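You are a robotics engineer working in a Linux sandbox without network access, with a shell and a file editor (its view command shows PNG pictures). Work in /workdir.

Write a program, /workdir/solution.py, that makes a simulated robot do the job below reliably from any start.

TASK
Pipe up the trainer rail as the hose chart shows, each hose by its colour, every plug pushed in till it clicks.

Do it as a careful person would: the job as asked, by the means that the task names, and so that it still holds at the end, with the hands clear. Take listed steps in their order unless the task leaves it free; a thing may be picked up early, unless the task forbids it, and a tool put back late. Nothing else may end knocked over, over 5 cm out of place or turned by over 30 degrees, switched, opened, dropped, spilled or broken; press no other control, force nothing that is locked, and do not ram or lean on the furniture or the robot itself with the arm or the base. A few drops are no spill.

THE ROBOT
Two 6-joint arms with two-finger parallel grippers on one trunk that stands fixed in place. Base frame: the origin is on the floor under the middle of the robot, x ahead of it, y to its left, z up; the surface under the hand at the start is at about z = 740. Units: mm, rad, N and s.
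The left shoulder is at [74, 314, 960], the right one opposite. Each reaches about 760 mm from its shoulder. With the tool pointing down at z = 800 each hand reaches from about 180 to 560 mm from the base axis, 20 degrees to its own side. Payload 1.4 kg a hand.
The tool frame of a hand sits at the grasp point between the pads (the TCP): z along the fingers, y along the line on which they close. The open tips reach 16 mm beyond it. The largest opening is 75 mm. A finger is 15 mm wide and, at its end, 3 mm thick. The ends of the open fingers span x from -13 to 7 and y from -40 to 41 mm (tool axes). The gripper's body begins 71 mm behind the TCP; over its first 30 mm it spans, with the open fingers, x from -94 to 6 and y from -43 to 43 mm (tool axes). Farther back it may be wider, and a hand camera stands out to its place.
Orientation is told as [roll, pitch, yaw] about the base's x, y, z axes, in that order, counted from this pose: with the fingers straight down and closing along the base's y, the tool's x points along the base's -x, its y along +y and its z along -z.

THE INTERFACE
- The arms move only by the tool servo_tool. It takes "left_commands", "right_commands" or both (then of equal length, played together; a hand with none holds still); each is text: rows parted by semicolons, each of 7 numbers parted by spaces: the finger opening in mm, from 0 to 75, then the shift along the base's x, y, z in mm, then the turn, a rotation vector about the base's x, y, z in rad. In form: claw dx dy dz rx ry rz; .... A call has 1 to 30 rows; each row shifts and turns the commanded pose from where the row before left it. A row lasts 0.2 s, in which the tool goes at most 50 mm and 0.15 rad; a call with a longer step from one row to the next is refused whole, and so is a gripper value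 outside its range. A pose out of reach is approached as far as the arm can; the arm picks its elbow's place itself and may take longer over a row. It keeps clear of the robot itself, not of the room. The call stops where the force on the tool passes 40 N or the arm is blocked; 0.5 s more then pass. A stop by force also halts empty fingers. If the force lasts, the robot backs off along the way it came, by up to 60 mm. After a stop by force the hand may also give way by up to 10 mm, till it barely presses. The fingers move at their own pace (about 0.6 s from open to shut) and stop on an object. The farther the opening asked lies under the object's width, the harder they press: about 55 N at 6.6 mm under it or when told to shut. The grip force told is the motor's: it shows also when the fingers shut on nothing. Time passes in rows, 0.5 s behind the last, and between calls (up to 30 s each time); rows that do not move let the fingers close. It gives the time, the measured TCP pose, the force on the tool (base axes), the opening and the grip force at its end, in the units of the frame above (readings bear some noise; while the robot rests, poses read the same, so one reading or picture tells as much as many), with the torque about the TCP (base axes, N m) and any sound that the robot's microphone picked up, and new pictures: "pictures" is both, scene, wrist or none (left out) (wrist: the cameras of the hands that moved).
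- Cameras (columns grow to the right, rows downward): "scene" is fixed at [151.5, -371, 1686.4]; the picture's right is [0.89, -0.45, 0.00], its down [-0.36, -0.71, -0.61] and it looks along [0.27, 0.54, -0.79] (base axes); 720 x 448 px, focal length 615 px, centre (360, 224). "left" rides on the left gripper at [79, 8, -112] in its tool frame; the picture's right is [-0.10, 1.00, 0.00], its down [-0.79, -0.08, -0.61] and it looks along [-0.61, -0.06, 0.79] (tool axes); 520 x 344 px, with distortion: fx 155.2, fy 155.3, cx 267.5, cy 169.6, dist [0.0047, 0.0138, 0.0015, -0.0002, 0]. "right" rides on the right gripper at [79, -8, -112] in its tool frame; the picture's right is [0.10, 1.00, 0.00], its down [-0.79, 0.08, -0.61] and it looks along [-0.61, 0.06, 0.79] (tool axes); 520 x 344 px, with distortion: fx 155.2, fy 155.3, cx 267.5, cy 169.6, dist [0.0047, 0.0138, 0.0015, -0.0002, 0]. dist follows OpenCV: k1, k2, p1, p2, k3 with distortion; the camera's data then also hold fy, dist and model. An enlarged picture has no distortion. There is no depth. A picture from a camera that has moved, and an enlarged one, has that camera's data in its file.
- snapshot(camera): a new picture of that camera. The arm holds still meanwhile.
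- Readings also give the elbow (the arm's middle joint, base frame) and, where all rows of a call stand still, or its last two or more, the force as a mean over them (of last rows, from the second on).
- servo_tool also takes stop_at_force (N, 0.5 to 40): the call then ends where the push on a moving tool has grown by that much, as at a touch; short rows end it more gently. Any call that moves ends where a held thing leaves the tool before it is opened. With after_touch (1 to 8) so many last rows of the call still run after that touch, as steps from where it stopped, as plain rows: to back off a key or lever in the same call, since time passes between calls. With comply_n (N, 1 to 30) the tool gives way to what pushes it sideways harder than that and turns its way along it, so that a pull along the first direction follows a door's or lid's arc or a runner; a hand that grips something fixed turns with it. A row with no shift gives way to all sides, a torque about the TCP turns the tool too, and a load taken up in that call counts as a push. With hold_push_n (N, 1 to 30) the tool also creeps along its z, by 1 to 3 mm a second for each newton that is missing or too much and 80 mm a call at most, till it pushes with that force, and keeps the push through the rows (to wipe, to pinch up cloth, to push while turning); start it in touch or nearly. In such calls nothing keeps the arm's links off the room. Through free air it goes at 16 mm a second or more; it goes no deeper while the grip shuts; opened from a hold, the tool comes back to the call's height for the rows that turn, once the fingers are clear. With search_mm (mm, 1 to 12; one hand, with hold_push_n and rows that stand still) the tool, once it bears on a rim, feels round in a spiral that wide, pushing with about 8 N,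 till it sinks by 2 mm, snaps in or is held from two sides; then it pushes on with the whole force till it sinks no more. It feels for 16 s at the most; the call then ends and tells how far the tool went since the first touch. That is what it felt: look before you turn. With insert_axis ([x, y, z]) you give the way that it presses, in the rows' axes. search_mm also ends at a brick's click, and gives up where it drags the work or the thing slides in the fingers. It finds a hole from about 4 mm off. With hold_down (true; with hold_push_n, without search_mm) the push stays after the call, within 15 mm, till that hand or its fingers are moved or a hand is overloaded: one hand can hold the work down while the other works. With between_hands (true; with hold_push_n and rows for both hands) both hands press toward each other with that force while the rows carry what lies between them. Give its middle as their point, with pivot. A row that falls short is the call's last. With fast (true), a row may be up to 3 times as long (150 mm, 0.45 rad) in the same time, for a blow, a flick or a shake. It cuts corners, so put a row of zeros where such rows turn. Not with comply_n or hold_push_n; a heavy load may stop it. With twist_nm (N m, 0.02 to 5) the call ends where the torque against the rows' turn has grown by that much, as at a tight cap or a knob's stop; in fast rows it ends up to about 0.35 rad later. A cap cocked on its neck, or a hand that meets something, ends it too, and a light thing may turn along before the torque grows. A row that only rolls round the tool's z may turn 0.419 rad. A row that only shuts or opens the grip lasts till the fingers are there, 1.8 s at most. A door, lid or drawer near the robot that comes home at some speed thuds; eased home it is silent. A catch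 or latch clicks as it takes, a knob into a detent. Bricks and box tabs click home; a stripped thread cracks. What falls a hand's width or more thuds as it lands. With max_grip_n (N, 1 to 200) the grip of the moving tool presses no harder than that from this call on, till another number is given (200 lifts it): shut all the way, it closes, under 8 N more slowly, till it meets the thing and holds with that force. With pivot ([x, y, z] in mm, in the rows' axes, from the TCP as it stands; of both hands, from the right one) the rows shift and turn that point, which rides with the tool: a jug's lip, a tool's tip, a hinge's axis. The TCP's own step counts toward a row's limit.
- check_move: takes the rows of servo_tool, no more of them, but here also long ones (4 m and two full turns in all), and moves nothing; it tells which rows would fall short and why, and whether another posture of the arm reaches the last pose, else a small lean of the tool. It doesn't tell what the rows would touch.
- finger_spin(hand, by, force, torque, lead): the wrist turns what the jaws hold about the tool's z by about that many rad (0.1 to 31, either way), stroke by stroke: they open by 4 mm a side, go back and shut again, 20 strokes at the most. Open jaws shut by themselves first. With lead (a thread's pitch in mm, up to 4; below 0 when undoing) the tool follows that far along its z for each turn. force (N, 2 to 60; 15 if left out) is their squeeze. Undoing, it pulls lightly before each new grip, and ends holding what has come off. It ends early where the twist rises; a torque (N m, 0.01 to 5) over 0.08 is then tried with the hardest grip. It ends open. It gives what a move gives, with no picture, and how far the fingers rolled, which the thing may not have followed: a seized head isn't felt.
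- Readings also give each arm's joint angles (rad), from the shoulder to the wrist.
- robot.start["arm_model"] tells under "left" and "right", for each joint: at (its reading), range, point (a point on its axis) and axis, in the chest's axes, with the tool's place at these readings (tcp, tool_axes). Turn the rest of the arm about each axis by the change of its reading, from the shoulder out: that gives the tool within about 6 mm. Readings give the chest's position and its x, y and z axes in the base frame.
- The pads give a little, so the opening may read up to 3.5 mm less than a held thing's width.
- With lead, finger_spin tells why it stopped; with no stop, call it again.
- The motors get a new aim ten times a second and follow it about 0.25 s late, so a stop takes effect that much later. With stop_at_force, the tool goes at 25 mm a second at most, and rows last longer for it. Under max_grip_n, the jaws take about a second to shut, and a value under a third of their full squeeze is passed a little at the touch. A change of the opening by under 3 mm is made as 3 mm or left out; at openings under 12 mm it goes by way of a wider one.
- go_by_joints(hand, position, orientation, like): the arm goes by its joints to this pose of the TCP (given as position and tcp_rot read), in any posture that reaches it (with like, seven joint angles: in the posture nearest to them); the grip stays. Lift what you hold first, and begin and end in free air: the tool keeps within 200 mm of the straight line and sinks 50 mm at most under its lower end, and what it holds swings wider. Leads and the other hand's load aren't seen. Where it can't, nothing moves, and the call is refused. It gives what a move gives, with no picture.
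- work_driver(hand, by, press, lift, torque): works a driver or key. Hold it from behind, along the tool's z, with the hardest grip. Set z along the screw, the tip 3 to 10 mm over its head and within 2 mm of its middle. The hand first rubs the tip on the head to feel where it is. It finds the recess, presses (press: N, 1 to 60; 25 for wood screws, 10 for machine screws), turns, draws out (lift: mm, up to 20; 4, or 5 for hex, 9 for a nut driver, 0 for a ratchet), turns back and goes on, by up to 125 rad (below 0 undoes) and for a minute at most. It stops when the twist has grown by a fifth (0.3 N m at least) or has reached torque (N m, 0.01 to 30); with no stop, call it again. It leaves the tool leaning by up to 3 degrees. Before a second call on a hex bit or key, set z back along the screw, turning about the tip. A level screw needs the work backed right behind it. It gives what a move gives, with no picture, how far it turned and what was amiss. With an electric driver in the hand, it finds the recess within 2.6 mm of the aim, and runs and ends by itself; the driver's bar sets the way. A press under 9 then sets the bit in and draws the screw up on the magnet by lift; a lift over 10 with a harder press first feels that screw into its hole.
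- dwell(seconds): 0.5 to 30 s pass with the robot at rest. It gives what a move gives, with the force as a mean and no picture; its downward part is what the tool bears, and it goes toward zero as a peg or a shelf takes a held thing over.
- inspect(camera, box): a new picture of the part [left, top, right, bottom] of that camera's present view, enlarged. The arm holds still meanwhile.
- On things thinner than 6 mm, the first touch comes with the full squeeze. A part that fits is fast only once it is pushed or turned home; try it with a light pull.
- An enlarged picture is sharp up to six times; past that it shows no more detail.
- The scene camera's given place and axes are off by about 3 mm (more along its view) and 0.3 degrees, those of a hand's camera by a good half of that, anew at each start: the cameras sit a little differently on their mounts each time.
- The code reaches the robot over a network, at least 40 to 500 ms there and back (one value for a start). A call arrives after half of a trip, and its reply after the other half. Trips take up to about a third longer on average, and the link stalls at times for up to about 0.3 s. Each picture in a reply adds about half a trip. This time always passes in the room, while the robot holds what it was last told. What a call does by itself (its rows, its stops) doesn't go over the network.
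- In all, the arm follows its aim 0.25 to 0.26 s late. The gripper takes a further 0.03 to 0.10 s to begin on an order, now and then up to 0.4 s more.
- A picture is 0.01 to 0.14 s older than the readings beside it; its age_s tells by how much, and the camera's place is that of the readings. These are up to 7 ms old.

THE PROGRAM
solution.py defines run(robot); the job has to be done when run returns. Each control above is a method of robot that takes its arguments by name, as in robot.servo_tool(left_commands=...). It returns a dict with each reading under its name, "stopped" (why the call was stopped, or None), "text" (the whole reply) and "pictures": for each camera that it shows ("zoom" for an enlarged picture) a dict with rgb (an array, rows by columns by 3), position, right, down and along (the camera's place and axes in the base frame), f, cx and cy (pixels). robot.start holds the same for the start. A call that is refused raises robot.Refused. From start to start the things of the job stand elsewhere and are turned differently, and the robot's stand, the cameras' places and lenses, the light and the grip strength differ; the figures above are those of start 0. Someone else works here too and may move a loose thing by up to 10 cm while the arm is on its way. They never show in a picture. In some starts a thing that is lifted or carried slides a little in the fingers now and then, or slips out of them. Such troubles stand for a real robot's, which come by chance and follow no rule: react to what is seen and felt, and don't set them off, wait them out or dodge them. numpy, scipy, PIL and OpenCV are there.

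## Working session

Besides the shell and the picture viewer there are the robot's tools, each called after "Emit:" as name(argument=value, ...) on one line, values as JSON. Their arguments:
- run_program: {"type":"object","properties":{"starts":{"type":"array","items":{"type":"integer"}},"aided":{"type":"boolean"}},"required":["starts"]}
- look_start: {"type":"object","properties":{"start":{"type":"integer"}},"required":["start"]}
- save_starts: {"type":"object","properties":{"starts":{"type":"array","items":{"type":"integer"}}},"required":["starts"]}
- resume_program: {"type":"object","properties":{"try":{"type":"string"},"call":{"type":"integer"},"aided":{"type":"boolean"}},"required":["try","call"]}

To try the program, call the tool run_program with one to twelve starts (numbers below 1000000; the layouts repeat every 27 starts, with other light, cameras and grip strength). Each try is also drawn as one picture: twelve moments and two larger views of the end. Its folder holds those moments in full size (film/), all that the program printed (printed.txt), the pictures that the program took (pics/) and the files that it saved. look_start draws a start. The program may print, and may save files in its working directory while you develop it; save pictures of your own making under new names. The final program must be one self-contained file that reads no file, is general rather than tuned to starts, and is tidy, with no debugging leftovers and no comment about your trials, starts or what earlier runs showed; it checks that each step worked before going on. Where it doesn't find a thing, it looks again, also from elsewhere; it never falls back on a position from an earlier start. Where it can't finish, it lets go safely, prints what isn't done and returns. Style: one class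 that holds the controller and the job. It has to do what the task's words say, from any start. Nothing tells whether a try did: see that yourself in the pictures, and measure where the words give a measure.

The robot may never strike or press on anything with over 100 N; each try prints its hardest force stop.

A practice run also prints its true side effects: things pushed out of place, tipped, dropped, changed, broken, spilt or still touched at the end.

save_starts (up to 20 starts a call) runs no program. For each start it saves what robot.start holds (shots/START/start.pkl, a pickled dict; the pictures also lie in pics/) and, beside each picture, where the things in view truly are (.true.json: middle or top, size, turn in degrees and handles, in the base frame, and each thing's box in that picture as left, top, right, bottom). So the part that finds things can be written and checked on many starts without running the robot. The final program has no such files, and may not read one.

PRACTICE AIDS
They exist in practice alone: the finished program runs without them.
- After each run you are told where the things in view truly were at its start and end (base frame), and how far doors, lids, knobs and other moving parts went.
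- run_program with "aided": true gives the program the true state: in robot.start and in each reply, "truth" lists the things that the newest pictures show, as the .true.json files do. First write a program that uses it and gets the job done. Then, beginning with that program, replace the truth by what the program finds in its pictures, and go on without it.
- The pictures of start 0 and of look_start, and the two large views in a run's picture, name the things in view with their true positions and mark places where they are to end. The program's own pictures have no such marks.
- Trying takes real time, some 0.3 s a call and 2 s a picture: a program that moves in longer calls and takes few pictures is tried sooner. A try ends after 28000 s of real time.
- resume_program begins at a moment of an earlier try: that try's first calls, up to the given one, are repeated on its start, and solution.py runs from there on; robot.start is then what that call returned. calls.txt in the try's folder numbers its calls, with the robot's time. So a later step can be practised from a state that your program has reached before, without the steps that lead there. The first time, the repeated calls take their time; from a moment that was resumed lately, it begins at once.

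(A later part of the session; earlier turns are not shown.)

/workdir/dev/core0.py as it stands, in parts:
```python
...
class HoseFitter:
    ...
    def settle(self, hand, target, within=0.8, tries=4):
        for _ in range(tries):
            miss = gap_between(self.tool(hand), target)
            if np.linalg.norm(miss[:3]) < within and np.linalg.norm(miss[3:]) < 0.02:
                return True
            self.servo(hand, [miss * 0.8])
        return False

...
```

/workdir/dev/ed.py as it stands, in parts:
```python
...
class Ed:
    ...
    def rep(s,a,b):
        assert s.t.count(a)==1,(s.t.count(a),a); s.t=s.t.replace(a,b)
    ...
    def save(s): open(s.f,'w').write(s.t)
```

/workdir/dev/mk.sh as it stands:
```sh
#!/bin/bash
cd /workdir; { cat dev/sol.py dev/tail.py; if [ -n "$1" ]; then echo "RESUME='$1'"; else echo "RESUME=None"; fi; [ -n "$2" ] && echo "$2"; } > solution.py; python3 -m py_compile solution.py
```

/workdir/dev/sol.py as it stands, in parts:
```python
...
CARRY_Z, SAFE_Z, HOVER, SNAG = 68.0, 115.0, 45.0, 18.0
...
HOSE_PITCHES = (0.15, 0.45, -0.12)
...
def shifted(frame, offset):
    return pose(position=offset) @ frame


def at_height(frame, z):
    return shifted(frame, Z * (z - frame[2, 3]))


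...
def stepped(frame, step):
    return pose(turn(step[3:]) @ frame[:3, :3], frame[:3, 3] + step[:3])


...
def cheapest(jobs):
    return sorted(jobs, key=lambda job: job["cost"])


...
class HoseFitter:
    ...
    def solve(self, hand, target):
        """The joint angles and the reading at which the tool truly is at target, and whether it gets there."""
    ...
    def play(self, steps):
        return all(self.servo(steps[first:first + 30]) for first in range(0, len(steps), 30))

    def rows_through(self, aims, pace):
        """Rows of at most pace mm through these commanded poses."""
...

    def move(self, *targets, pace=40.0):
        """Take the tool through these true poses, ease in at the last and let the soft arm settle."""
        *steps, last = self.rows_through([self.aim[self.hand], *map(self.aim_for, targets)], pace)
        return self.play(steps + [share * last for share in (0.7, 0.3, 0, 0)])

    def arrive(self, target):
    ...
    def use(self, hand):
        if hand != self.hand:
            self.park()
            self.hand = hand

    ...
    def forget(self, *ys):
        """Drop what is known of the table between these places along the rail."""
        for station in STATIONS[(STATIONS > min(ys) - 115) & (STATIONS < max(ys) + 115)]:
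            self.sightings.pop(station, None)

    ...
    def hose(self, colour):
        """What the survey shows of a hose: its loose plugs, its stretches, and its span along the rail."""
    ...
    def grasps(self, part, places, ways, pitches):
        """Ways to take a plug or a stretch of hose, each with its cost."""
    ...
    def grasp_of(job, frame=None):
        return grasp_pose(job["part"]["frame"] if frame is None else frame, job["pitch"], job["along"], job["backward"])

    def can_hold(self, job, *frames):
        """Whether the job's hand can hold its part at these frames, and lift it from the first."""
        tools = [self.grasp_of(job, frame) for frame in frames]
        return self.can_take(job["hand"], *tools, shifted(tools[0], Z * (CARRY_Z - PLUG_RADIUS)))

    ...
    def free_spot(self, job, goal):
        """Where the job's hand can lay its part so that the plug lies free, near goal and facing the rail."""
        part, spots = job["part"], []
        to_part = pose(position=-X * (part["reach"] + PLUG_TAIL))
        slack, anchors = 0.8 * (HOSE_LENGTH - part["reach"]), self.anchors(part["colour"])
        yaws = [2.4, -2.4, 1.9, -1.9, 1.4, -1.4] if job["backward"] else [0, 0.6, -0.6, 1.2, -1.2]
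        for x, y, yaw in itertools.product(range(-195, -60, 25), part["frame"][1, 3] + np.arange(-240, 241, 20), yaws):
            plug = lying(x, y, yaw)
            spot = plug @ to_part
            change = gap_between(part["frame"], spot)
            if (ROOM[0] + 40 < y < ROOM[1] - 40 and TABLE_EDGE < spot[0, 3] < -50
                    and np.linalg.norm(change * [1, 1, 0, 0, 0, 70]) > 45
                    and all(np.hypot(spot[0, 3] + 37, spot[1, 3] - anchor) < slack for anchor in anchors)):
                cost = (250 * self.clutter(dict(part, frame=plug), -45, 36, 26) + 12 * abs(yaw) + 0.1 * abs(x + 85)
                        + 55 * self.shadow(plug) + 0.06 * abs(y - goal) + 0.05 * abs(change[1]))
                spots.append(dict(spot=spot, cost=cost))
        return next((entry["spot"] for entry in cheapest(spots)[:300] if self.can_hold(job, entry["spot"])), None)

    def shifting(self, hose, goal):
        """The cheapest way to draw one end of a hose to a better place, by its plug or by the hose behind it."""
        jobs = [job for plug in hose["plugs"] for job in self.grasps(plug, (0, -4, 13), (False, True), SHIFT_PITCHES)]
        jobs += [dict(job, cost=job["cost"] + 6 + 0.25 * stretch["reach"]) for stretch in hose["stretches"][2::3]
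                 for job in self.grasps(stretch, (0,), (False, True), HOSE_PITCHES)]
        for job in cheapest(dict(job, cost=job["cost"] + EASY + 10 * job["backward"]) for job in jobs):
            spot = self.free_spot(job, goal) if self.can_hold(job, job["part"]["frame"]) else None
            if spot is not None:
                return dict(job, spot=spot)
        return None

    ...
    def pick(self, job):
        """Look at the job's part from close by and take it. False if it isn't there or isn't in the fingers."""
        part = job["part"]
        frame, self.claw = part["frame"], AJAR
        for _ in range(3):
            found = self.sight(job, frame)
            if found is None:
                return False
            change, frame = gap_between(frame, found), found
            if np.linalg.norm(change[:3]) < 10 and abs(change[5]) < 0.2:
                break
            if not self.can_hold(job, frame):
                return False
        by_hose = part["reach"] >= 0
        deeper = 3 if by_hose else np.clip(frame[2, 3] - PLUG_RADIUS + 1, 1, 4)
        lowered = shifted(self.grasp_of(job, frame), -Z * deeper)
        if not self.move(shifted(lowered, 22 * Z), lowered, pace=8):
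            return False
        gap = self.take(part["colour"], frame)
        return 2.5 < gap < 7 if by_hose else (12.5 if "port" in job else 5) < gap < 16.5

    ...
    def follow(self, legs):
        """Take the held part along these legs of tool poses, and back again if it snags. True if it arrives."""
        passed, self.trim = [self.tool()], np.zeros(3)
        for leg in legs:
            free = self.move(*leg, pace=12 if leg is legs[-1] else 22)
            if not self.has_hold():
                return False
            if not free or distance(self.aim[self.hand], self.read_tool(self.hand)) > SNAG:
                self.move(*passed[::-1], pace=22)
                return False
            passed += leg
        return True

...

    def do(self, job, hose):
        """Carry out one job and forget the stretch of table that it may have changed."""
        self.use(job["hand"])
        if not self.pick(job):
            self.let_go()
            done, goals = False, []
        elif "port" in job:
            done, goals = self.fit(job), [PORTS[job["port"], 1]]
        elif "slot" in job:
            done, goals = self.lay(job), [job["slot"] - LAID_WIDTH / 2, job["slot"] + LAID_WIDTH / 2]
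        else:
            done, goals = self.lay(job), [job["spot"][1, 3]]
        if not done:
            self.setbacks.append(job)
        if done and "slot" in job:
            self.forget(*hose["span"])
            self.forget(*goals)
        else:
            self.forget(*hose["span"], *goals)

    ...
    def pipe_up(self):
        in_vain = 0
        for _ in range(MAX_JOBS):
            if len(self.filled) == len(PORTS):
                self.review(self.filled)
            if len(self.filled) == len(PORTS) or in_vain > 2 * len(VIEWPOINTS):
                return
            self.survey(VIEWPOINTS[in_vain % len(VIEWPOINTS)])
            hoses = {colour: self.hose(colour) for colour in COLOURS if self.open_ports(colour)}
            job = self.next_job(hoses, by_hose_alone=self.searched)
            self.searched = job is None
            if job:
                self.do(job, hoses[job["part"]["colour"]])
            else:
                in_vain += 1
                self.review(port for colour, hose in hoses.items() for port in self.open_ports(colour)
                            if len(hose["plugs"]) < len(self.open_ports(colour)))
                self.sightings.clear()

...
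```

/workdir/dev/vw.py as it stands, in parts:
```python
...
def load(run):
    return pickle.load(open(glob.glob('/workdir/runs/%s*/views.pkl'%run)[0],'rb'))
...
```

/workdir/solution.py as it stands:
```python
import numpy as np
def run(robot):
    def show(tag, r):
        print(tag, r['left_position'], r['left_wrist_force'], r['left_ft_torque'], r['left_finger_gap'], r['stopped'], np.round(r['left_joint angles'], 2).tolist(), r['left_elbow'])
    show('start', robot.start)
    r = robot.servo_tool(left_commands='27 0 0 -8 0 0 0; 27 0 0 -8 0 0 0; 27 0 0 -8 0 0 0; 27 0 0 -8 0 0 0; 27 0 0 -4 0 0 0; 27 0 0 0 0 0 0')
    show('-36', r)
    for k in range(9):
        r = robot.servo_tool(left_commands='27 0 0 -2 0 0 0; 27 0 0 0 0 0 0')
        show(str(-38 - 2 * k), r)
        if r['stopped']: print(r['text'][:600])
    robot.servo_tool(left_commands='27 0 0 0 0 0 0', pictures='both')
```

```bash
cd /workdir; grep -E "JOB|plugs|SETBACK|state" runs/040_start177/log.txt | cut -c1-260; python3 - <<'EOF'
import pickle
D=pickle.load(open('/workdir/runs/040_start177/views.pkl','rb'))
print(D['fixed']['arms']['left']['range'])
EOF
```

```text
[29 34s] --- state 0
[46 59s] plugs red[-399, -273](-116 -399 7 a-12)(-97 -288 7 a-8)<yel blu[-26, 94](-87 94 6 a3)(-82 -23 5 a2) yel[-266, -118](-198 -266 12 a-23)(-132 -126 8 a-1) gre[-614, -488](-58 -605 6 a9)(-70 -488 6 a8) bla[-559, -441](-38 -559 6 a-2)(-34 -443 6 a-2)<gre m
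[46 59s] JOB yellow (-132 -126 8 a-1) left P 0.5 along 0  -> slot -180 yaw 0.0 cost 14 cpu 0.2
[59 89s] --- state 2
[63 94s] plugs red[-399, -267](-116 -399 7 a-12)(-98 -286 7 a-14) blu[-26, 94](-83 -22 6 a2)(-87 94 6 a3) yel[-242, -128](-112 -230 9 a12)(-96 -130 8 a0) gre[-614, -488](-58 -605 6 a9)(-70 -488 6 a8) bla[-559, -441](-38 -559 6 a-2)(-34 -443 6 a-2)<gre missing 
[63 94s] JOB red (-98 -286 7 a-14) left P 0.5 along 0  -> slot 160 yaw 0.0 cost 17 cpu 0.5
[76 126s] --- state 4
[87 144s] plugs red[77, 213](-95 213 7 a1)(-88 77 7 a-7) blu[-26, 93](-83 -22 6 a2)(-88 92 8 a1)<red yel[-241, -128](-112 -230 9 a12)(-96 -130 8 a0) gre[-614, -488](-58 -605 6 a9)(-70 -488 6 a8) bla[-559, -441](-38 -559 6 a-2)(-35 -443 7 a-1)<gre missing 0
[87 144s] JOB green (-205 -558 8 a-91) right P 0.15 along r160 back -> slot -350 yaw 1.6 cost 1 cpu 0.2
[99 171s] --- state 6
[107 182s] plugs red[77, 213](-95 213 7 a1)(-88 77 7 a-7) blu[-26, 93](-83 -22 6 a2)(-88 92 8 a1)<red yel[-241, -128](-112 -231 9 a12)(-96 -130 8 a0) gre[-402, -285](-83 -374 6 a22)(-99 -288 7 a-6) bla[-559, -441](-39 -559 6 a-3)(-35 -443 6 a-1) missing 0
[107 182s] JOB black (-39 -559 6 a-3) right P 0.5 along 0  -> 9 cost 0 cpu 0.5
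[131 214s] --- state 8
[137 222s] plugs red[77, 213](-95 213 7 a1)(-88 77 7 a-7) blu[-26, 93](-83 -22 6 a2)(-88 92 8 a1)<red yel[-241, -128](-112 -231 9 a12)(-96 -130 8 a0) gre[-402, -285](-83 -374 6 a22)(-99 -288 7 a-6) bla[-623, -462](-42 -462 7 a31) missing 0
[137 222s] JOB black (-42 -462 7 a31) right P 0.5 along 0  -> 7 cost 0 cpu 0.1
[159 250s] --- state 10
[166 259s] plugs red[77, 213](-95 213 7 a1)(-88 77 7 a-7) blu[-26, 93](-83 -22 6 a2)(-88 92 8 a1)<red yel[-241, -128](-112 -231 9 a12)(-96 -130 8 a0) gre[-402, -285](-83 -374 6 a22)(-99 -288 7 a-6) missing 0
[166 259s] JOB green (-83 -374 6 a22) right P 0.5 along 0  -> 8 cost 0 cpu 0.5
[191 291s] --- state 12
[197 298s] plugs red[77, 213](-95 213 7 a1)(-88 77 7 a-7) blu[-26, 93](-83 -22 6 a2)(-88 92 8 a1)<red yel[-241, -128](-112 -231 9 a12)(-96 -130 8 a0) gre[-509, -324](-101 -324 5 a50) missing 0
[197 298s] JOB green (-101 -324 5 a50) right P 0.5 along 0  -> 5 cost 0 cpu 0.1
[219 327s] --- state 14
[225 335s] plugs red[77, 213](-95 213 7 a1)(-88 77 7 a-7) blu[-26, 93](-83 -22 6 a2)(-88 92 8 a1)<red yel[-242, -128](-112 -231 9 a12)(-96 -130 8 a0) missing 0
[225 335s] JOB yellow (-112 -231 9 a12) right P 0.5 along 0  -> 6 cost 5 cpu 0.5
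[249 366s] --- state 16
[257 380s] plugs red[77, 213](-95 213 7 a1)(-88 77 7 a-7) blu[-26, 93](-88 92 8 a1)(-82 -23 6 a2)<red yel[-380, -190](-109 -190 8 a59) missing 0
[257 380s] JOB yellow (-109 -190 8 a59) left P 0.5 along 0  -> 3 cost 0 cpu 0.1
[279 409s] --- state 18
[286 421s] plugs red[77, 213](-95 213 7 a1)(-88 77 7 a-7) blu[-26, 93](-83 -21 6 a2)(-88 92 8 a1)<red missing 0
[286 421s] JOB blue (-83 -21 6 a2) left P 0.62 along 0  -> 4 cost 4 cpu 0.5
[311 457s] --- state 20
[320 470s] plugs red[-60, 187](-102 187 6 a47)(-68 -60 6 a-21) blu[-231, -19](-116 -19 7 a78)<red missing 0
[320 470s] JOB blue (-116 -19 7 a78) left P 0.5 along 0  -> 2 cost 10 cpu 0.1
[346 505s] --- state 22
[352 513s] plugs red[-154, 187](-109 37 6 a58)(-102 187 6 a47) missing 0
[352 513s] JOB red (-109 37 6 a58) left P 0.5 along 0  -> 1 cost 0 cpu 0.5
[375 543s] --- state 24
[384 555s] plugs red[-200, -104](-24 -177 7 a19) missing 0
[384 555s] JOB red (-152 -138 8 a-109) left P 0.15 along r160  -> (-135 -165 8 a69) cost 86 cpu 0.2
[397 576s]   SETBACK
[397 576s] --- state 26
[401 583s] plugs red[-210, -103](-46 -208 8 a6)<yel missing 0
[401 583s] JOB red (-166 -161 8 a-89) left P 0.15 along r130  -> (-149 -141 8 a69) cost 103 cpu 0.2
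[411 605s] --- state 28
[415 611s] plugs red[-202, -78](-63 -202 7 a-21) missing 0
[415 611s] JOB red (-179 -123 8 a-82) left P 0.15 along r130  -> (-149 -123 8 a69) cost 98 cpu 0.2
[426 634s] --- state 30
[433 644s] plugs red[-212, -83](-60 -212 7 a-25) missing 0
[433 644s] JOB red (-176 -130 8 a-78) left P 0.15 along r130  -> (-149 -130 8 a69) cost 108 cpu 0.2
[443 665s] --- state 32
[449 673s] plugs red[-207, -84](-55 -207 6 a-24) missing 0
[449 673s] JOB red (-178 -117 8 a-90) left P 0.15 along r145  -> (-155 -150 8 a69) cost 122 cpu 0.2
[459 696s] --- state 34
[465 704s] plugs red[-214, -84](-57 -214 6 a-30) missing 0
[465 704s] JOB red (-176 -113 8 a-85) left P 0.15 along r145  -> (-155 -147 8 a69) cost 132 cpu 0.2
[476 727s] --- state 36
[483 736s] plugs red[-206, -86](-46 -206 7 a-26) missing 0
[483 736s] JOB red (-173 -117 8 a-77) left P 0.15 along r145  -> (-155 -150 8 a69) cost 142 cpu 0.2
[493 758s] --- state 38
[499 767s] plugs red[-216, -98](-37 -216 6 a-28)<yel missing 0
[499 767s] JOB red (-170 -117 8 a-105) left P 0.15 along r160  -> (-135 -165 8 a69) cost 156 cpu 0.2
[512 787s]   SETBACK
[512 787s] --- state 40
[517 796s] plugs red[-217, -100](-48 -217 7 a-16)<yel missing 0
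[517 796s] JOB red (-120 -197 8 a-20) left P 0.15 along r55  -> (-170 -17 8 a0) cost 170 cpu 0.3
[529 815s] --- state 42
[537 825s] plugs red[-164, -25](-125 -25 7 a116) missing 0
[537 825s] JOB red (-125 -25 7 a116) left P 0.5 along 0 back -> (-70 -5 8 a80) cost 140 cpu 0.6
[547 843s] --- state 44
[553 852s] plugs red[-156, -16](-68 -16 7 a81) missing 0
[553 852s] JOB red (-68 -16 7 a81) left P 0.5 along 0  -> 0 cost 3 cpu 0.1
[[-2.58309, 3.01942], [-1.53589, 2.05949], [0.0, 0.0], [0.03491, 3.05433], [-1.53589, 1.53589], [0.03491, 3.10669], [-2.05949, 2.05949]]
```

```bash
cd /workdir/dev; cp sol.py sol_v8.py; cat ed.py; python3 - <<'EOF'
from ed import Ed
e=Ed()
e.rep('''    def move(self, *targets, pace=40.0):
        """Take the tool through these true poses, ease in at the last and let the soft arm settle."""
        *steps, last = self.rows_through([self.aim[self.hand], *map(self.aim_for, targets)], pace)
        return self.play(steps + [share * last for share in (0.7, 0.3, 0, 0)])
''','''    def move(self, *targets, pace=40.0, landing=False):
        """Take the tool through these true poses, ease in at the last and let the soft arm settle."""
        *steps, last = self.rows_through([self.aim[self.hand], *map(self.aim_for, targets)], pace)
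        shares = (0.3, 0.2, 0.14, 0.12, 0.12, 0.12) if landing else (0.7, 0.3)
        return self.play(steps + [share * last for share in (*shares, 0, 0)])
''')
e.rep("if not self.move(shifted(lowered, 22 * Z), lowered, pace=8):","if not self.move(shifted(lowered, 22 * Z), lowered, pace=14, landing=True):")
e.rep('''            free = self.move(*leg, pace=12 if leg is legs[-1] else 22)
''','''            last = leg is legs[-1]
            free = self.move(*leg, pace=12 if last else 22, landing=last and leg[-1][2, 3] < 30)
''')
e.rep('''                    and np.linalg.norm(change * [1, 1, 0, 0, 0, 70]) > 45
''','''                    and np.linalg.norm(change * [1, 1, 0, 0, 0, 70]) > 45 and abs(change[5]) < swing
''')
e.rep('''        yaws = [2.4, -2.4, 1.9, -1.9, 1.4, -1.4] if job["backward"] else [0, 0.6, -0.6, 1.2, -1.2]
''','''        yaws = [2.4, -2.4, 1.9, -1.9, 1.4, -1.4] if job["backward"] else [0, 0.6, -0.6, 1.2, -1.2]
        # A hose draws its plug along, but it only bends if it is turned far.
        swing = 1.7 if part["reach"] > 40 else np.pi
''')
e.rep('''                spots.append(dict(spot=spot, cost=cost))
        return next((entry["spot"] for entry in cheapest(spots)[:300] if self.can_hold(job, entry["spot"])), None)
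''','''                spots.append(dict(spot=spot, halfway=at_height(stepped(part["frame"], change / 2), CARRY_Z), cost=cost))
        return next((entry["spot"] for entry in cheapest(spots)[:300] if self.can_hold(job, entry["spot"])
                     and self.solve(job["hand"], self.grasp_of(job, entry["halfway"]))[2]), None)
''')
e.rep('''        jobs += [dict(job, cost=job["cost"] + 6 + 0.25 * stretch["reach"]) for stretch in hose["stretches"][2::3]
                 for job in self.grasps(stretch, (0,), (False, True), HOSE_PITCHES)]
''','''        for stretch in hose["stretches"][2::3]:
            repeats = sum(past["part"]["colour"] == stretch["colour"] and past["part"]["reach"] >= 0 and "spot" in past
                          and abs(past["part"]["reach"] - stretch["reach"]) < 35 for past in self.shifts)
            jobs += [dict(job, cost=job["cost"] + 6 + 0.25 * stretch["reach"] + 15 * repeats)
                     for job in self.grasps(stretch, (0,), (False, True), HOSE_PITCHES)]
''')
e.rep('''    def do(self, job, hose):
        """Carry out one job and forget the stretch of table that it may have changed."""
        self.use(job["hand"])
''','''    def do(self, job, hoses):
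        """Carry out one job and forget the stretch of table that it may have changed, with the hoses that touch it."""
        low, high = hoses[job["part"]["colour"]]["span"]
        spans = [hose["span"] for hose in hoses.values() if hose["span"]]
        stirred = [y for span in spans if span[0] < high + 10 and span[1] > low - 10 for y in span]
        self.use(job["hand"])
''')
e.rep('''            self.forget(*hose["span"])
''','''            self.forget(*stirred)
''')
e.rep('''self.forget(*hose["span"], *goals)''','''self.forget(*stirred, *goals)''')
e.rep('''self.do(job, hoses[job["part"]["colour"]])''','''self.do(job, hoses)''')
e.save()
EOF
awk 'length>120' sol.py; ./mk.sh "" ""
```

```text
import re
class Ed:
    def __init__(s,f='/workdir/dev/sol.py'): s.f=f; s.t=open(f).read()
    def rep(s,a,b):
        assert s.t.count(a)==1,(s.t.count(a),a); s.t=s.t.replace(a,b)
    def fn(s,name,new):
        """replace a function or method by name"""
        m=re.search(r'(?m)^( *)(@staticmethod\n *)?def %s\('%name,s.t); assert m,name
        ind=len(m[1]); rest=s.t[m.end():]
        e=re.search(r'\n\n+(?= {0,%d}\S)'%ind,rest)
        end=m.end()+(e.start() if e else len(rest))
        if new.strip(): s.t=s.t[:m.start()]+new.strip('\n').rstrip()+s.t[end:]
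        else: s.t=s.t[:m.start()]+s.t[end:].lstrip('\n')
    def save(s): open(s.f,'w').write(s.t)
```

Emit:
run_program(starts=[285,287,280,270,312,314,339,341])

```text
start 285: the program ran to its end; ended at 667 s after 439 calls; force stops 0; side effects: none; picture: runs/042_start285/film.png
truly, at the start (base frame, mm): red hose middle [346.0, -48.0, 744.0]; red hose plug middle [450.0, -9.0, 748.0], turned -99.0 degrees; red hose plug middle [431.0, -120.0, 748.0], turned -102.0 degrees; blue hose middle [366.0, 312.0, 744.0]; blue hose plug middle [459.0, 374.0, 748.0], turned -88.0 degrees; blue hose plug middle [463.0, 258.0, 748.0], turned -88.0 degrees; yellow hose middle [294.0, 108.0, 741.0]; yellow hose plug middle [416.0, 154.0, 748.0], turned -91.0 degrees; yellow hose plug middle [349.0, 11.0, 753.0], turned -115.0 degrees; green hose middle [388.0, -277.0, 746.0]; green hose plug middle [477.0, -208.0, 748.0], turned -82.0 degrees; green hose plug middle [488.0, -323.0, 748.0], turned -83.0 degrees; black hose middle [414.0, -218.0, 744.0]; black hose plug middle [512.0, -163.0, 748.0], turned -91.0 degrees; black hose plug middle [507.0, -279.0, 748.0], turned -92.0 degrees
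truly, at the end (base frame, mm): red hose middle [437.0, 230.0, 765.0]; red hose plug middle [531.0, 280.0, 782.0], turned -90.0 degrees; red hose plug middle [531.0, 180.0, 782.0], turned -90.0 degrees; blue hose middle [438.0, 64.0, 769.0]; blue hose plug middle [531.0, 130.0, 782.0], turned -90.0 degrees; blue hose plug middle [531.0, 0.0, 782.0], turned -90.0 degrees; yellow hose middle [447.0, -21.0, 770.0]; yellow hose plug middle [531.0, 80.0, 782.0], turned -90.0 degrees; yellow hose plug middle [531.0, -120.0, 782.0], turned -90.0 degrees; green hose middle [447.0, -150.0, 770.0]; green hose plug middle [531.0, -50.0, 782.0], turned -90.0 degrees; green hose plug middle [531.0, -250.0, 782.0], turned -90.0 degrees; black hose middle [447.0, -270.0, 767.0]; black hose plug middle [531.0, -170.0, 782.0], turned -90.0 degrees; black hose plug middle [531.0, -370.0, 782.0], turned -90.0 degrees
[439 667s] filled 10 setbacks 0 shifts 3 sounds snapsnapsnapsnapsnapsnapsnapsnapsnapsnap cpu 31

start 287: the program ran to its end; ended at 788 s after 524 calls; force stops 0; side effects: none; picture: runs/042_start287/film.png
truly, at the start (base frame, mm): red hose middle [427.0, -116.0, 762.0]; red hose plug middle [472.0, -72.0, 748.0], turned -73.0 degrees; red hose plug middle [506.0, -183.0, 748.0], turned -73.0 degrees; blue hose middle [414.0, 388.0, 744.0]; blue hose plug middle [524.0, 407.0, 748.0], turned -112.0 degrees; blue hose plug middle [481.0, 299.0, 748.0], turned -112.0 degrees; yellow hose middle [343.0, 184.0, 744.0]; yellow hose plug middle [454.0, 192.0, 748.0], turned -117.0 degrees; yellow hose plug middle [401.0, 89.0, 748.0], turned -117.0 degrees; green hose middle [373.0, -343.0, 744.0]; green hose plug middle [483.0, -324.0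, 748.0], turned -112.0 degrees; green hose plug middle [440.0, -432.0, 748.0], turned -112.0 degrees; black hose middle [342.0, -10.0, 744.0]; black hose plug middle [453.0, 1.0, 748.0], turned -116.0 degrees; black hose plug middle [403.0, -104.0, 748.0], turned -116.0 degrees
truly, at the end (base frame, mm): red hose middle [473.0, 310.0, 793.0]; red hose plug middle [531.0, 330.0, 782.0], turned -90.0 degrees; red hose plug middle [531.0, 230.0, 782.0], turned -90.0 degrees; blue hose middle [438.0, 115.0, 766.0]; blue hose plug middle [531.0, 180.0, 782.0], turned -90.0 degrees; blue hose plug middle [531.0, 50.0, 782.0], turned -90.0 degrees; yellow hose middle [448.0, 30.0, 766.0]; yellow hose plug middle [531.0, 130.0, 782.0], turned -90.0 degrees; yellow hose plug middle [531.0, -70.0, 782.0], turned -90.0 degrees; green hose middle [447.0, -100.0, 768.0]; green hose plug middle [531.0, 0.0, 782.0], turned -90.0 degrees; green hose plug middle [531.0, -200.0, 782.0], turned -90.0 degrees; black hose middle [446.0, -220.0, 771.0]; black hose plug middle [531.0, -120.0, 782.0], turned -90.0 degrees; black hose plug middle [531.0, -320.0, 782.0], turned -90.0 degrees
[524 788s] filled 10 setbacks 0 shifts 5 sounds snapsnapsnapsnapsnapsnapsnapsnapsnapsnap cpu 36

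start 280: the program ran to its end; ended at 722 s after 467 calls; force stops 0; side effects: none; picture: runs/042_start280/film.png
truly, at the start (base frame, mm): red hose middle [406.0, 20.0, 744.0]; red hose plug middle [480.0, 104.0, 748.0], turned -73.0 degrees; red hose plug middle [514.0, -6.0, 748.0], turned -73.0 degrees; blue hose middle [462.0, 584.0, 744.0]; blue hose plug middle [573.0, 579.0, 748.0], turned -124.0 degrees; blue hose plug middle [508.0, 483.0, 748.0], turned -124.0 degrees; yellow hose middle [335.0, 238.0, 744.0]; yellow hose plug middle [440.0, 276.0, 748.0], turned -102.0 degrees; yellow hose plug middle [417.0, 162.0, 748.0], turned -102.0 degrees; green hose middle [351.0, -161.0, 744.0]; green hose plug middle [458.0, -129.0, 748.0], turned -105.0 degrees; green hose plug middle [429.0, -241.0, 748.0], turned -105.0 degrees; black hose middle [351.0, 23.0, 746.0]; black hose plug middle [466.0, 34.0, 748.0], turned -112.0 degrees; black hose plug middle [412.0, -60.0, 748.0], turned -108.0 degrees
truly, at the end (base frame, mm): red hose middle [437.0, 430.0, 765.0]; red hose plug middle [531.0, 480.0, 782.0], turned -90.0 degrees; red hose plug middle [531.0, 380.0, 782.0], turned -90.0 degrees; blue hose middle [438.0, 264.0, 768.0]; blue hose plug middle [531.0, 330.0, 782.0], turned -90.0 degrees; blue hose plug middle [531.0, 200.0, 782.0], turned -90.0 degrees; yellow hose middle [448.0, 180.0, 767.0]; yellow hose plug middle [531.0, 280.0, 782.0], turned -90.0 degrees; yellow hose plug middle [531.0, 80.0, 782.0], turned -90.0 degrees; green hose middle [447.0, 50.0, 769.0]; green hose plug middle [531.0, 150.0, 782.0], turned -90.0 degrees; green hose plug middle [531.0, -50.0, 782.0], turned -90.0 degrees;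 black hose middle [446.0, -69.0, 771.0]; black hose plug middle [531.0, 30.0, 782.0], turned -90.0 degrees; black hose plug middle [531.0, -170.0, 782.0], turned -90.0 degrees
[467 722s] filled 10 setbacks 0 shifts 3 sounds snapsnapsnapsnapsnapsnapsnapsnapsnapsnap cpu 32

start 270: the program ran to its end; ended at 847 s after 538 calls; force stops 0; side effects: none; picture: runs/042_start270/film.png
truly, at the start (base frame, mm): red hose middle [414.0, 102.0, 744.0]; red hose plug middle [504.0, 168.0, 748.0], turned -85.0 degrees; red hose plug middle [514.0, 52.0, 748.0], turned -85.0 degrees; blue hose middle [387.0, 297.0, 744.0]; blue hose plug middle [468.0, 363.0, 748.0], turned -85.0 degrees; blue hose plug middle [496.0, 250.0, 748.0], turned -88.0 degrees; yellow hose middle [392.0, 285.0, 746.0]; yellow hose plug middle [495.0, 321.0, 748.0], turned -103.0 degrees; yellow hose plug middle [475.0, 207.0, 748.0], turned -103.0 degrees; green hose middle [283.0, -120.0, 742.0]; green hose plug middle [389.0, -85.0, 748.0], turned -103.0 degrees; green hose plug middle [362.0, -198.0, 748.0], turned -103.0 degrees; black hose middle [326.0, 7.0, 744.0]; black hose plug middle [415.0, 74.0, 748.0], turned -84.0 degrees; black hose plug middle [428.0, -41.0, 748.0], turned -85.0 degrees
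truly, at the end (base frame, mm): red hose middle [437.0, 380.0, 765.0]; red hose plug middle [531.0, 430.0, 782.0], turned -90.0 degrees; red hose plug middle [531.0, 330.0, 782.0], turned -90.0 degrees; blue hose middle [439.0, 215.0, 764.0]; blue hose plug middle [531.0, 280.0, 782.0], turned -90.0 degrees; yellow hose middle [447.0, 130.0, 769.0]; yellow hose plug middle [531.0, 230.0, 782.0], turned -90.0 degrees; yellow hose plug middle [531.0, 30.0, 782.0], turned -90.0 degrees; green hose middle [447.0, 1.0, 770.0]; green hose plug middle [531.0, 100.0, 782.0], turned -90.0 degrees; green hose plug middle [531.0, -100.0, 782.0], turned -90.0 degrees; black hose middle [446.0, -120.0, 775.0]; black hose plug middle [531.0, -220.0, 782.0], turned 90.0 degrees; black hose plug middle [531.0, -20.0, 782.0], turned 90.0 degrees
[538 846s] filled 10 setbacks 1 shifts 4 sounds snapsnapsnapsnapsnapsnapsnapsnapsnapsnap cpu 37

start 312: the program ran to its end; ended at 679 s after 446 calls; force stops 0; side effects: none; picture: runs/042_start312/film.png
truly, at the start (base frame, mm): red hose middle [346.0, -48.0, 744.0]; red hose plug middle [450.0, -9.0, 748.0], turned -99.0 degrees; red hose plug middle [431.0, -120.0, 748.0], turned -102.0 degrees; blue hose middle [366.0, 312.0, 744.0]; blue hose plug middle [459.0, 374.0, 748.0], turned -88.0 degrees; blue hose plug middle [463.0, 258.0, 748.0], turned -88.0 degrees; yellow hose middle [294.0, 108.0, 741.0]; yellow hose plug middle [416.0, 154.0, 748.0], turned -91.0 degrees; yellow hose plug middle [349.0, 11.0, 753.0], turned -115.0 degrees; green hose middle [388.0, -277.0, 746.0]; green hose plug middle [477.0, -208.0, 748.0], turned -82.0 degrees; green hose plug middle [488.0, -323.0, 748.0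], turned -83.0 degrees; black hose middle [414.0, -218.0, 744.0]; black hose plug middle [512.0, -163.0, 748.0], turned -91.0 degrees; black hose plug middle [507.0, -279.0, 748.0], turned -92.0 degrees
truly, at the end (base frame, mm): red hose middle [437.0, 230.0, 765.0]; red hose plug middle [531.0, 280.0, 782.0], turned -90.0 degrees; red hose plug middle [531.0, 180.0, 782.0], turned -90.0 degrees; blue hose middle [438.0, 64.0, 769.0]; blue hose plug middle [531.0, 130.0, 782.0], turned -90.0 degrees; blue hose plug middle [531.0, 0.0, 782.0], turned -90.0 degrees; yellow hose middle [447.0, -21.0, 770.0]; yellow hose plug middle [531.0, 80.0, 782.0], turned -90.0 degrees; yellow hose plug middle [531.0, -120.0, 782.0], turned -90.0 degrees; green hose middle [447.0, -150.0, 770.0]; green hose plug middle [531.0, -50.0, 782.0], turned -90.0 degrees; green hose plug middle [531.0, -250.0, 782.0], turned -90.0 degrees; black hose middle [447.0, -270.0, 768.0]; black hose plug middle [531.0, -170.0, 782.0], turned -90.0 degrees; black hose plug middle [531.0, -370.0, 782.0], turned -90.0 degrees
[446 679s] filled 10 setbacks 0 shifts 3 sounds snapsnapsnapsnapsnapsnapsnapsnapsnapsnap cpu 31

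start 314: the program ran to its end; ended at 869 s after 501 calls; force stops 0; side effects: none; picture: runs/042_start314/film.png
truly, at the start (base frame, mm): red hose middle [427.0, -116.0, 762.0]; red hose plug middle [472.0, -72.0, 748.0], turned -73.0 degrees; red hose plug middle [506.0, -183.0, 748.0], turned -73.0 degrees; blue hose middle [414.0, 388.0, 744.0]; blue hose plug middle [524.0, 407.0, 748.0], turned -112.0 degrees; blue hose plug middle [481.0, 299.0, 748.0], turned -112.0 degrees; yellow hose middle [343.0, 184.0, 744.0]; yellow hose plug middle [454.0, 192.0, 748.0], turned -117.0 degrees; yellow hose plug middle [401.0, 89.0, 748.0], turned -117.0 degrees; green hose middle [373.0, -343.0, 744.0]; green hose plug middle [483.0, -324.0, 748.0], turned -112.0 degrees; green hose plug middle [440.0, -432.0, 748.0], turned -112.0 degrees; black hose middle [342.0, -10.0, 744.0]; black hose plug middle [453.0, 1.0, 748.0], turned -116.0 degrees; black hose plug middle [403.0, -104.0, 748.0], turned -116.0 degrees
truly, at the end (base frame, mm): red hose middle [473.0, 310.0, 793.0]; red hose plug middle [531.0, 330.0, 782.0], turned -90.0 degrees; red hose plug middle [531.0, 230.0, 782.0], turned -90.0 degrees; blue hose middle [438.0, 115.0, 767.0]; blue hose plug middle [531.0, 180.0, 782.0], turned -90.0 degrees; blue hose plug middle [531.0, 50.0, 782.0], turned -90.0 degrees; yellow hose middle [448.0, 30.0, 766.0]; yellow hose plug middle [531.0, 130.0, 782.0], turned -90.0 degrees; yellow hose plug middle [531.0, -70.0, 782.0], turned -90.0 degrees; green hose middle [447.0, -100.0, 769.0]; green hose plug middle [531.0, 0.0, 782.0], turned -90.0 degrees; green hose plug middle [531.0, -200.0, 782.0], turned -90.0 degrees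; black hose middle [446.0, -220.0, 771.0]; black hose plug middle [531.0, -120.0, 782.0], turned -90.0 degrees; black hose plug middle [531.0, -320.0, 782.0], turned -90.0 degrees
[501 869s] filled 10 setbacks 0 shifts 5 sounds snapsnapsnapsnapsnapsnapsnapsnapsnapsnap cpu 36

start 339: the program ran to its end; ended at 636 s after 442 calls; force stops 0; side effects: none; picture: runs/042_start339/film.png
truly, at the start (base frame, mm): red hose middle [346.0, -48.0, 744.0]; red hose plug middle [450.0, -9.0, 748.0], turned -99.0 degrees; red hose plug middle [431.0, -120.0, 748.0], turned -102.0 degrees; blue hose middle [366.0, 312.0, 744.0]; blue hose plug middle [459.0, 374.0, 748.0], turned -88.0 degrees; blue hose plug middle [463.0, 258.0, 748.0], turned -88.0 degrees; yellow hose middle [294.0, 108.0, 741.0]; yellow hose plug middle [416.0, 154.0, 748.0], turned -91.0 degrees; yellow hose plug middle [349.0, 11.0, 753.0], turned -115.0 degrees; green hose middle [388.0, -277.0, 746.0]; green hose plug middle [477.0, -208.0, 748.0], turned -82.0 degrees; green hose plug middle [488.0, -323.0, 748.0], turned -83.0 degrees; black hose middle [414.0, -218.0, 744.0]; black hose plug middle [512.0, -163.0, 748.0], turned -91.0 degrees; black hose plug middle [507.0, -279.0, 748.0], turned -92.0 degrees
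truly, at the end (base frame, mm): red hose middle [437.0, 230.0, 764.0]; red hose plug middle [531.0, 280.0, 782.0], turned -90.0 degrees; red hose plug middle [531.0, 180.0, 782.0], turned -90.0 degrees; blue hose middle [438.0, 63.0, 768.0]; blue hose plug middle [531.0, 130.0, 782.0], turned -89.0 degrees; blue hose plug middle [531.0, 0.0, 782.0], turned -90.0 degrees; yellow hose middle [447.0, -21.0, 769.0]; yellow hose plug middle [531.0, 80.0, 782.0], turned -90.0 degrees; yellow hose plug middle [531.0, -120.0, 782.0], turned -90.0 degrees; green hose middle [447.0, -151.0, 769.0]; green hose plug middle [531.0, -50.0, 782.0], turned -90.0 degrees; green hose plug middle [531.0, -250.0, 782.0], turned -90.0 degrees; black hose middle [447.0, -270.0, 767.0]; black hose plug middle [531.0, -170.0, 782.0], turned -90.0 degrees; black hose plug middle [531.0, -370.0, 782.0], turned -90.0 degrees
[442 636s] filled 10 setbacks 0 shifts 3 sounds snapsnapsnapsnapsnapsnapsnapsnapsnapsnap cpu 31

start 341: the program ran to its end; ended at 935 s after 505 calls; force stops 0; side effects: none; picture: runs/042_start341/film.png
truly, at the start (base frame, mm): red hose middle [427.0, -116.0, 762.0]; red hose plug middle [472.0, -72.0, 748.0], turned -73.0 degrees; red hose plug middle [506.0, -183.0, 748.0], turned -73.0 degrees; blue hose middle [414.0, 388.0, 744.0]; blue hose plug middle [524.0, 407.0, 748.0], turned -112.0 degrees; blue hose plug middle [481.0, 299.0, 748.0], turned -112.0 degrees; yellow hose middle [343.0, 184.0, 744.0]; yellow hose plug middle [454.0, 192.0, 748.0], turned -117.0 degrees; yellow hose plug middle [401.0, 89.0, 748.0], turned -117.0 degrees; green hose middle [373.0, -343.0, 744.0]; green hose plug middle [483.0, -324.0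, 748.0], turned -112.0 degrees; green hose plug middle [440.0, -432.0, 748.0], turned -112.0 degrees; black hose middle [342.0, -10.0, 744.0]; black hose plug middle [453.0, 1.0, 748.0], turned -116.0 degrees; black hose plug middle [403.0, -104.0, 748.0], turned -116.0 degrees
truly, at the end (base frame, mm): red hose middle [473.0, 311.0, 793.0]; red hose plug middle [531.0, 330.0, 782.0], turned -90.0 degrees; red hose plug middle [531.0, 230.0, 782.0], turned -90.0 degrees; blue hose middle [438.0, 115.0, 767.0]; blue hose plug middle [531.0, 180.0, 782.0], turned -91.0 degrees; blue hose plug middle [531.0, 50.0, 782.0], turned -90.0 degrees; yellow hose middle [447.0, 30.0, 766.0]; yellow hose plug middle [531.0, 130.0, 782.0], turned -89.0 degrees; yellow hose plug middle [531.0, -70.0, 782.0], turned -90.0 degrees; green hose middle [447.0, -100.0, 769.0]; green hose plug middle [531.0, 0.0, 782.0], turned -90.0 degrees; green hose plug middle [531.0, -200.0, 782.0], turned -90.0 degrees; black hose middle [446.0, -220.0, 771.0]; black hose plug middle [531.0, -120.0, 782.0], turned -90.0 degrees; black hose plug middle [531.0, -320.0, 782.0], turned -90.0 degrees
[505 935s] filled 10 setbacks 0 shifts 5 sounds snapsnapsnapsnapsnapsnapsnapsnapsnapsnap cpu 37
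```

View /workdir/runs/042_start270/film.png

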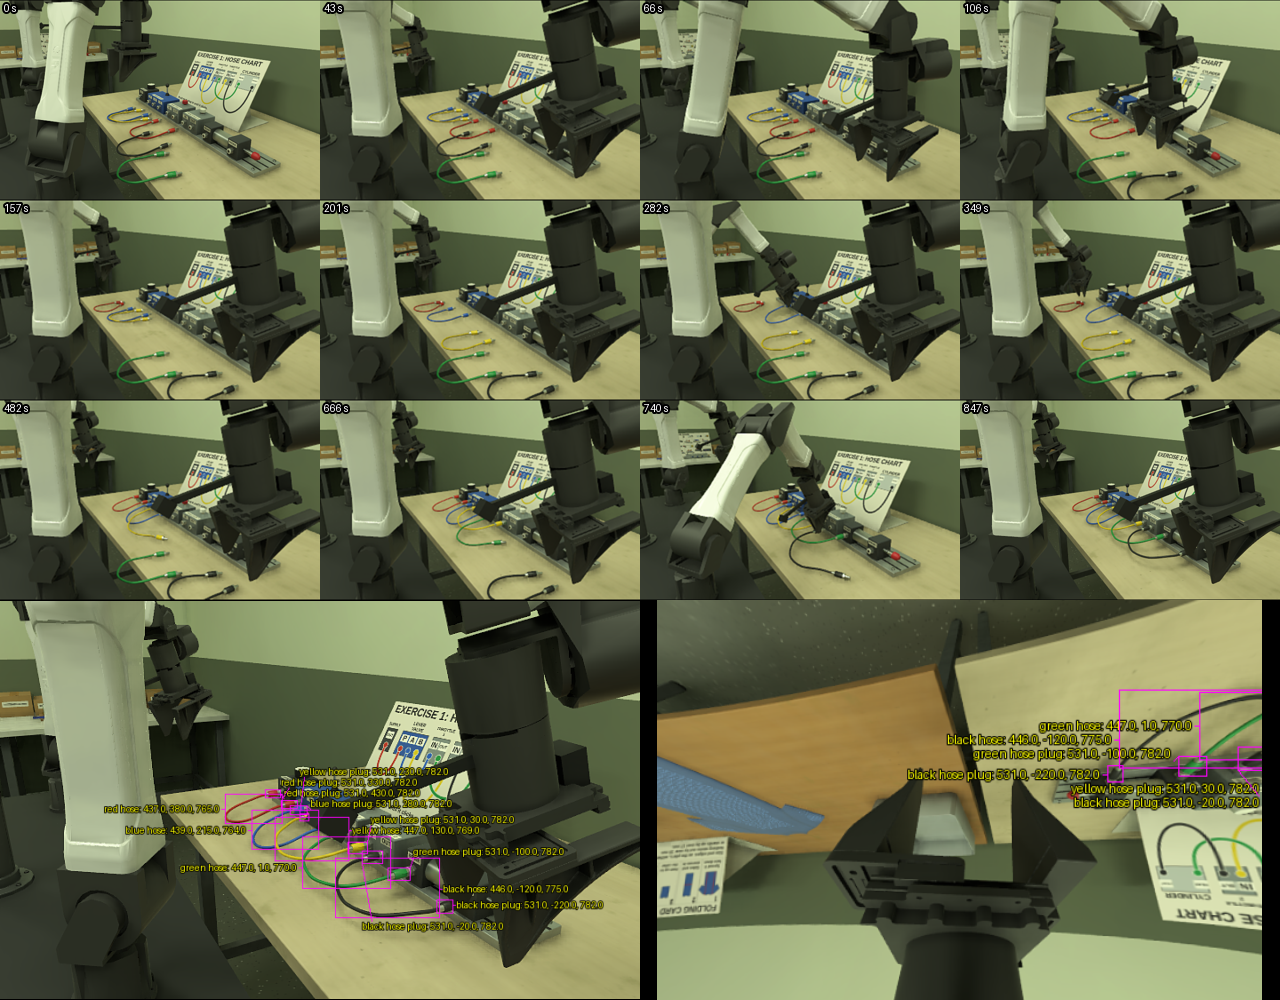

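```bash
cd /workdir; grep -E "JOB|SETBACK|FAILED|depth|stopped" runs/042_start270/log.txt | cut -c1-200
```

```text
[49 66s] JOB black (-119 -471 6 a5) right P 0.5 along 0  -> slot -720 yaw 0.0 cost 14 cpu 0.3
[74 120s] JOB red (-179 -318 8 a-98) left P 0.15 along r170 back -> slot 30 yaw 1.6 cost 4 cpu 0.4
[96 165s] JOB yellow (-71 -221 6 a-12) left P 0.5 along 0  -> slot -400 yaw 0.0 cost 14 cpu 0.2
[119 216s] JOB blue (-51 -181 6 a3) left P 0.5 along 0  -> 4 cost 3 cpu 0.5
[142 252s]   depth 4 15.1 share 0.98 reg 360/374 d0.7
[148 261s] JOB blue (-76 -76 6 a46) left P 0.5 along 0  -> 2 cost 0 cpu 0.1
[198 330s]   servo push lag [0.0, 0.0, 0.0] F [-0.9, -0.6, -2.0] ['heard: snap', 'stopped in row 13 (left hand): the arm was blocked; the commanded pose is now the measured one']
[204 336s]   depth 2 15.7 share 0.63 reg 318/322 d1.1
[210 344s] JOB red (-90 17 6 a40) left P 0.5 along 0  -> 1 cost 3 cpu 0.5
[234 380s]   depth 1 14.9 share 0.98 reg 243/243 d0.5
[241 390s] JOB red (-88 53 6 a29) left P 0.5 along 0  -> 0 cost 0 cpu 0.1
[263 420s]   depth 0 15.4 share 0.96 reg 137/137 d0.8
[267 426s] JOB yellow (-101 -363 8 a-15) left P 0.5 along 0  -> 3 cost 0 cpu 0.5
[292 462s]   depth 3 15.0 share 1.00 reg 238/245 d0.5
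[301 478s] JOB yellow (-101 -408 6 a-56) left P 0.5 along 0  -> 6 cost 2 cpu 0.1
[326 517s]   depth 6 14.8 share 0.99 reg 302/307 d1.0
[333 528s] JOB green (-159 -513 6 a-14) left P 0.5 along 0  -> 5 cost 7 cpu 0.5
[358 564s]   depth 5 15.2 share 0.96 reg 263/274 d0.7
[368 581s] JOB green (-169 -541 6 a-79) right P 0.2 along 0  -> (-95 -541 8 a0) cost 36 cpu 0.5
[386 617s] JOB green (-87 -546 6 a-52) right P 0.5 along 0  -> 8 cost 0 cpu 0.1
[404 650s]   SETBACK
[411 662s] JOB green (-68 -473 7 a-21) right P 0.5 along 0  -> 8 cost 8 cpu 0.1
[435 698s]   depth 8 15.0 share 0.93 reg 198/208 d1.2
[446 717s] JOB black (-85 -678 6 a-17) right P 0.5 along 0  -> 7 cost 0 cpu 0.5
[471 755s]   depth 7 15.0 share 0.77 reg 196/198 d1.6
[479 767s] JOB black (-116 -661 4 a-64) right P 0.5 along 0  -> 9 cost 0 cpu 0.1
[504 806s]   depth 9 14.5 share 0.65 reg 72/79 d1.1
[507 809s]   depth 9 14.5 share 0.61 reg 71/78 d0.5
[510 812s]   depth 8 15.3 share 0.93 reg 147/159 d0.4
[513 814s]   depth 7 15.1 share 0.79 reg 188/194 d0.8
[518 825s]   depth 6 14.8 share 0.99 reg 223/223 d0.7
[521 828s]   depth 5 15.4 share 0.98 reg 240/245 d0.4
[524 830s]   depth 4 15.2 share 0.95 reg 241/246 d0.8
[527 833s]   depth 3 15.1 share 0.96 reg 231/238 d0.5
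[530 836s]   depth 2 15.6 share 0.62 reg 226/231 d0.4
[534 840s]   depth 1 15.3 share 0.96 reg 198/198 d0.6
[537 843s]   depth 0 15.4 share 0.97 reg 136/136 d0.3
```

```bash
cd /workdir; sed -n '/^\[148 /,/^\[210 /p;/^\[386 /,/^\[411 /p' runs/042_start270/log.txt | cut -c1-230
```

```text
[148 261s] plugs red[-33, 71](-93 57 7 a-14)(-90 17 7 a39) blu[-257, -76](-76 -76 6 a46) yel[-451, -343](-101 -362 8 a-13)(-94 -451 7 a0) gre[-627, -495](-185 -627 6 a-14)(-158 -513 6 a-14) bla[-754, -650](-85 -678 6 a-18)(-90 -75
[148 261s] JOB blue (-76 -76 6 a46) left P 0.5 along 0  -> 2 cost 0 cpu 0.1
[153 270s]   pick True reg 167/169 d1.5 gap 14.2 tool (-82 -79 17 a-134) pad [2.4, -0.0, -0.3]
[158 277s]   watch [-17.4, 2.1, -0.2] share 0.67 reg 292/308 d0.3 pad [1.8, 0.0, -1.4] P 0.52 trim [0.0, 0.0, 0.0]
[161 279s]   watch [-6.3, 1.8, -0.1] share 0.75 reg 273/297 d0.5 pad [1.9, 0.6, -1.4] P 0.52 trim [0.0, 0.0, 0.0]
[164 282s]   watch [6.4, -1.2, 2.7] share 0.62 reg 262/276 d0.3 pad [1.5, 1.1, -1.8] P 0.48 trim [0.0, -1.2, 0.1]
[167 286s]   watch [7.2, -1.5, 2.3] share 0.60 reg 266/285 d1.2 pad [1.6, 1.0, -1.6] P 0.48 trim [0.0, -0.4, -1.8]
[170 290s]   watch [7.5, 0.3, 4.2] share 0.71 reg 262/284 d1.3 pad [1.4, 0.7, -2.0] P 0.44 trim [0.0, 0.7, -3.4]
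[173 294s]   watch [7.0, -1.1, 2.8] share 0.66 reg 263/277 d0.8 pad [1.3, 0.7, -2.2] P 0.47 trim [0.0, 0.5, -5.5]
[174 298s]   servo peck lag [1.0, -1.0, 10.0] F [-1.8, -0.8, 6.8] []
[176 298s]   watch [8.0, 0.5, 4.3] share 0.70 reg 253/272 d1.4 pad [1.4, 0.3, -2.1] P 0.43 trim [0.0, 1.3, -7.5]
[177 302s]   servo peck lag [1.0, -2.0, 13.0] F [-7.1, 0.9, 7.9] []
[179 302s]   watch [7.9, 0.8, 4.6] share 0.66 reg 266/278 d1.2 pad [1.0, -0.9, -2.6] P 0.42 trim [0.0, 0.9, -9.1]
[180 306s]   servo peck lag [1.0, 0.0, 16.0] F [-5.6, 0.8, 7.0] []
[182 306s]   watch [7.7, 0.7, 4.5] share 0.62 reg 263/279 d0.7 pad [1.0, 0.5, -2.6] P 0.42 trim [0.0, 0.3, -11.2]
[183 310s]   servo peck lag [1.0, -0.0, 16.0] F [-4.0, -1.0, 10.1] []
[185 310s]   watch [7.6, 0.8, 4.7] share 0.70 reg 266/279 d0.9 pad [1.1, 0.0, -2.3] P 0.40 trim [0.0, 1.2, -12.0]
[186 314s]   servo peck lag [0.0, 0.0, 16.0] F [-8.1, 0.3, 9.9] []
[188 314s]   watch [7.4, 0.7, 4.8] share 0.72 reg 277/289 d0.8 pad [1.0, 0.1, -2.5] P 0.39 trim [0.0, -0.7, -12.0]
[189 318s]   servo peck lag [0.0, 2.0, 16.0] F [-6.8, 0.4, 8.6] []
[191 318s]   watch [7.5, 0.7, 4.9] share 0.71 reg 263/274 d0.7 pad [0.9, 0.4, -2.5] P 0.38 trim [0.0, -1.2, -12.0]
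[192 322s]   servo peck lag [1.0, 3.0, 17.0] F [-7.2, -0.2, 9.7] []
[194 322s]   watch [7.3, 0.7, 5.2] share 0.71 reg 266/278 d0.7 pad [0.9, 0.6, -2.3] P 0.36 trim [0.0, -1.6, -12.0]
[195 326s]   servo peck lag [0.0, 3.0, 17.0] F [-3.1, 0.0, 10.1] []
[197 326s]   watch [6.2, 1.1, 0.9] share 0.75 reg 271/282 d0.7 pad [1.7, 1.7, -1.4] P 0.45 trim [0.0, -2.1, -12.0]
[198 330s]   servo push lag [0.0, 0.0, 0.0] F [-0.9, -0.6, -2.0] ['heard: snap', 'stopped in row 13 (left hand): the arm was blocked; the commanded pose is now the measured one']
[198 330s]   push (21, -4, 0) True tip [12.8, 0.5, 1.2]
[204 336s]   depth 2 15.7 share 0.63 reg 318/322 d1.1
[204 336s] --- state 10
[210 344s] plugs red[-34, 71](-90 17 6 a40)(-94 57 8 a-14) yel[-451, -342](-101 -363 8 a-15)(-94 -451 7 a0) gre[-627, -495](-185 -627 6 a-14)(-158 -513 6 a-14) bla[-754, -650](-85 -678 6 a-18)(-90 -752 6 a0) missing 0
[386 617s] plugs gre[-546, -355](-87 -546 6 a-52) bla[-754, -651](-90 -752 6 a-1)(-85 -678 6 a-17) missing 0
[386 617s] JOB green (-87 -546 6 a-52) right P 0.5 along 0  -> 8 cost 0 cpu 0.1
[393 630s]   pick True reg 90/90 d2.2 gap 14.2 tool (-89 -539 22 a128) pad [-0.7, -0.1, 5.5]
[398 637s]   watch [-19.2, -0.9, -2.6] share 0.88 reg 184/195 d1.7 pad [-1.3, 0.4, 4.6] P 0.50 trim [0.0, 0.0, 0.0]
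[404 650s]   SETBACK
[404 650s] --- state 24
[411 662s] plugs gre[-473, -328](-68 -473 7 a-21) bla[-754, -651](-90 -752 6 a-1)(-85 -678 6 a-17) missing 0
```

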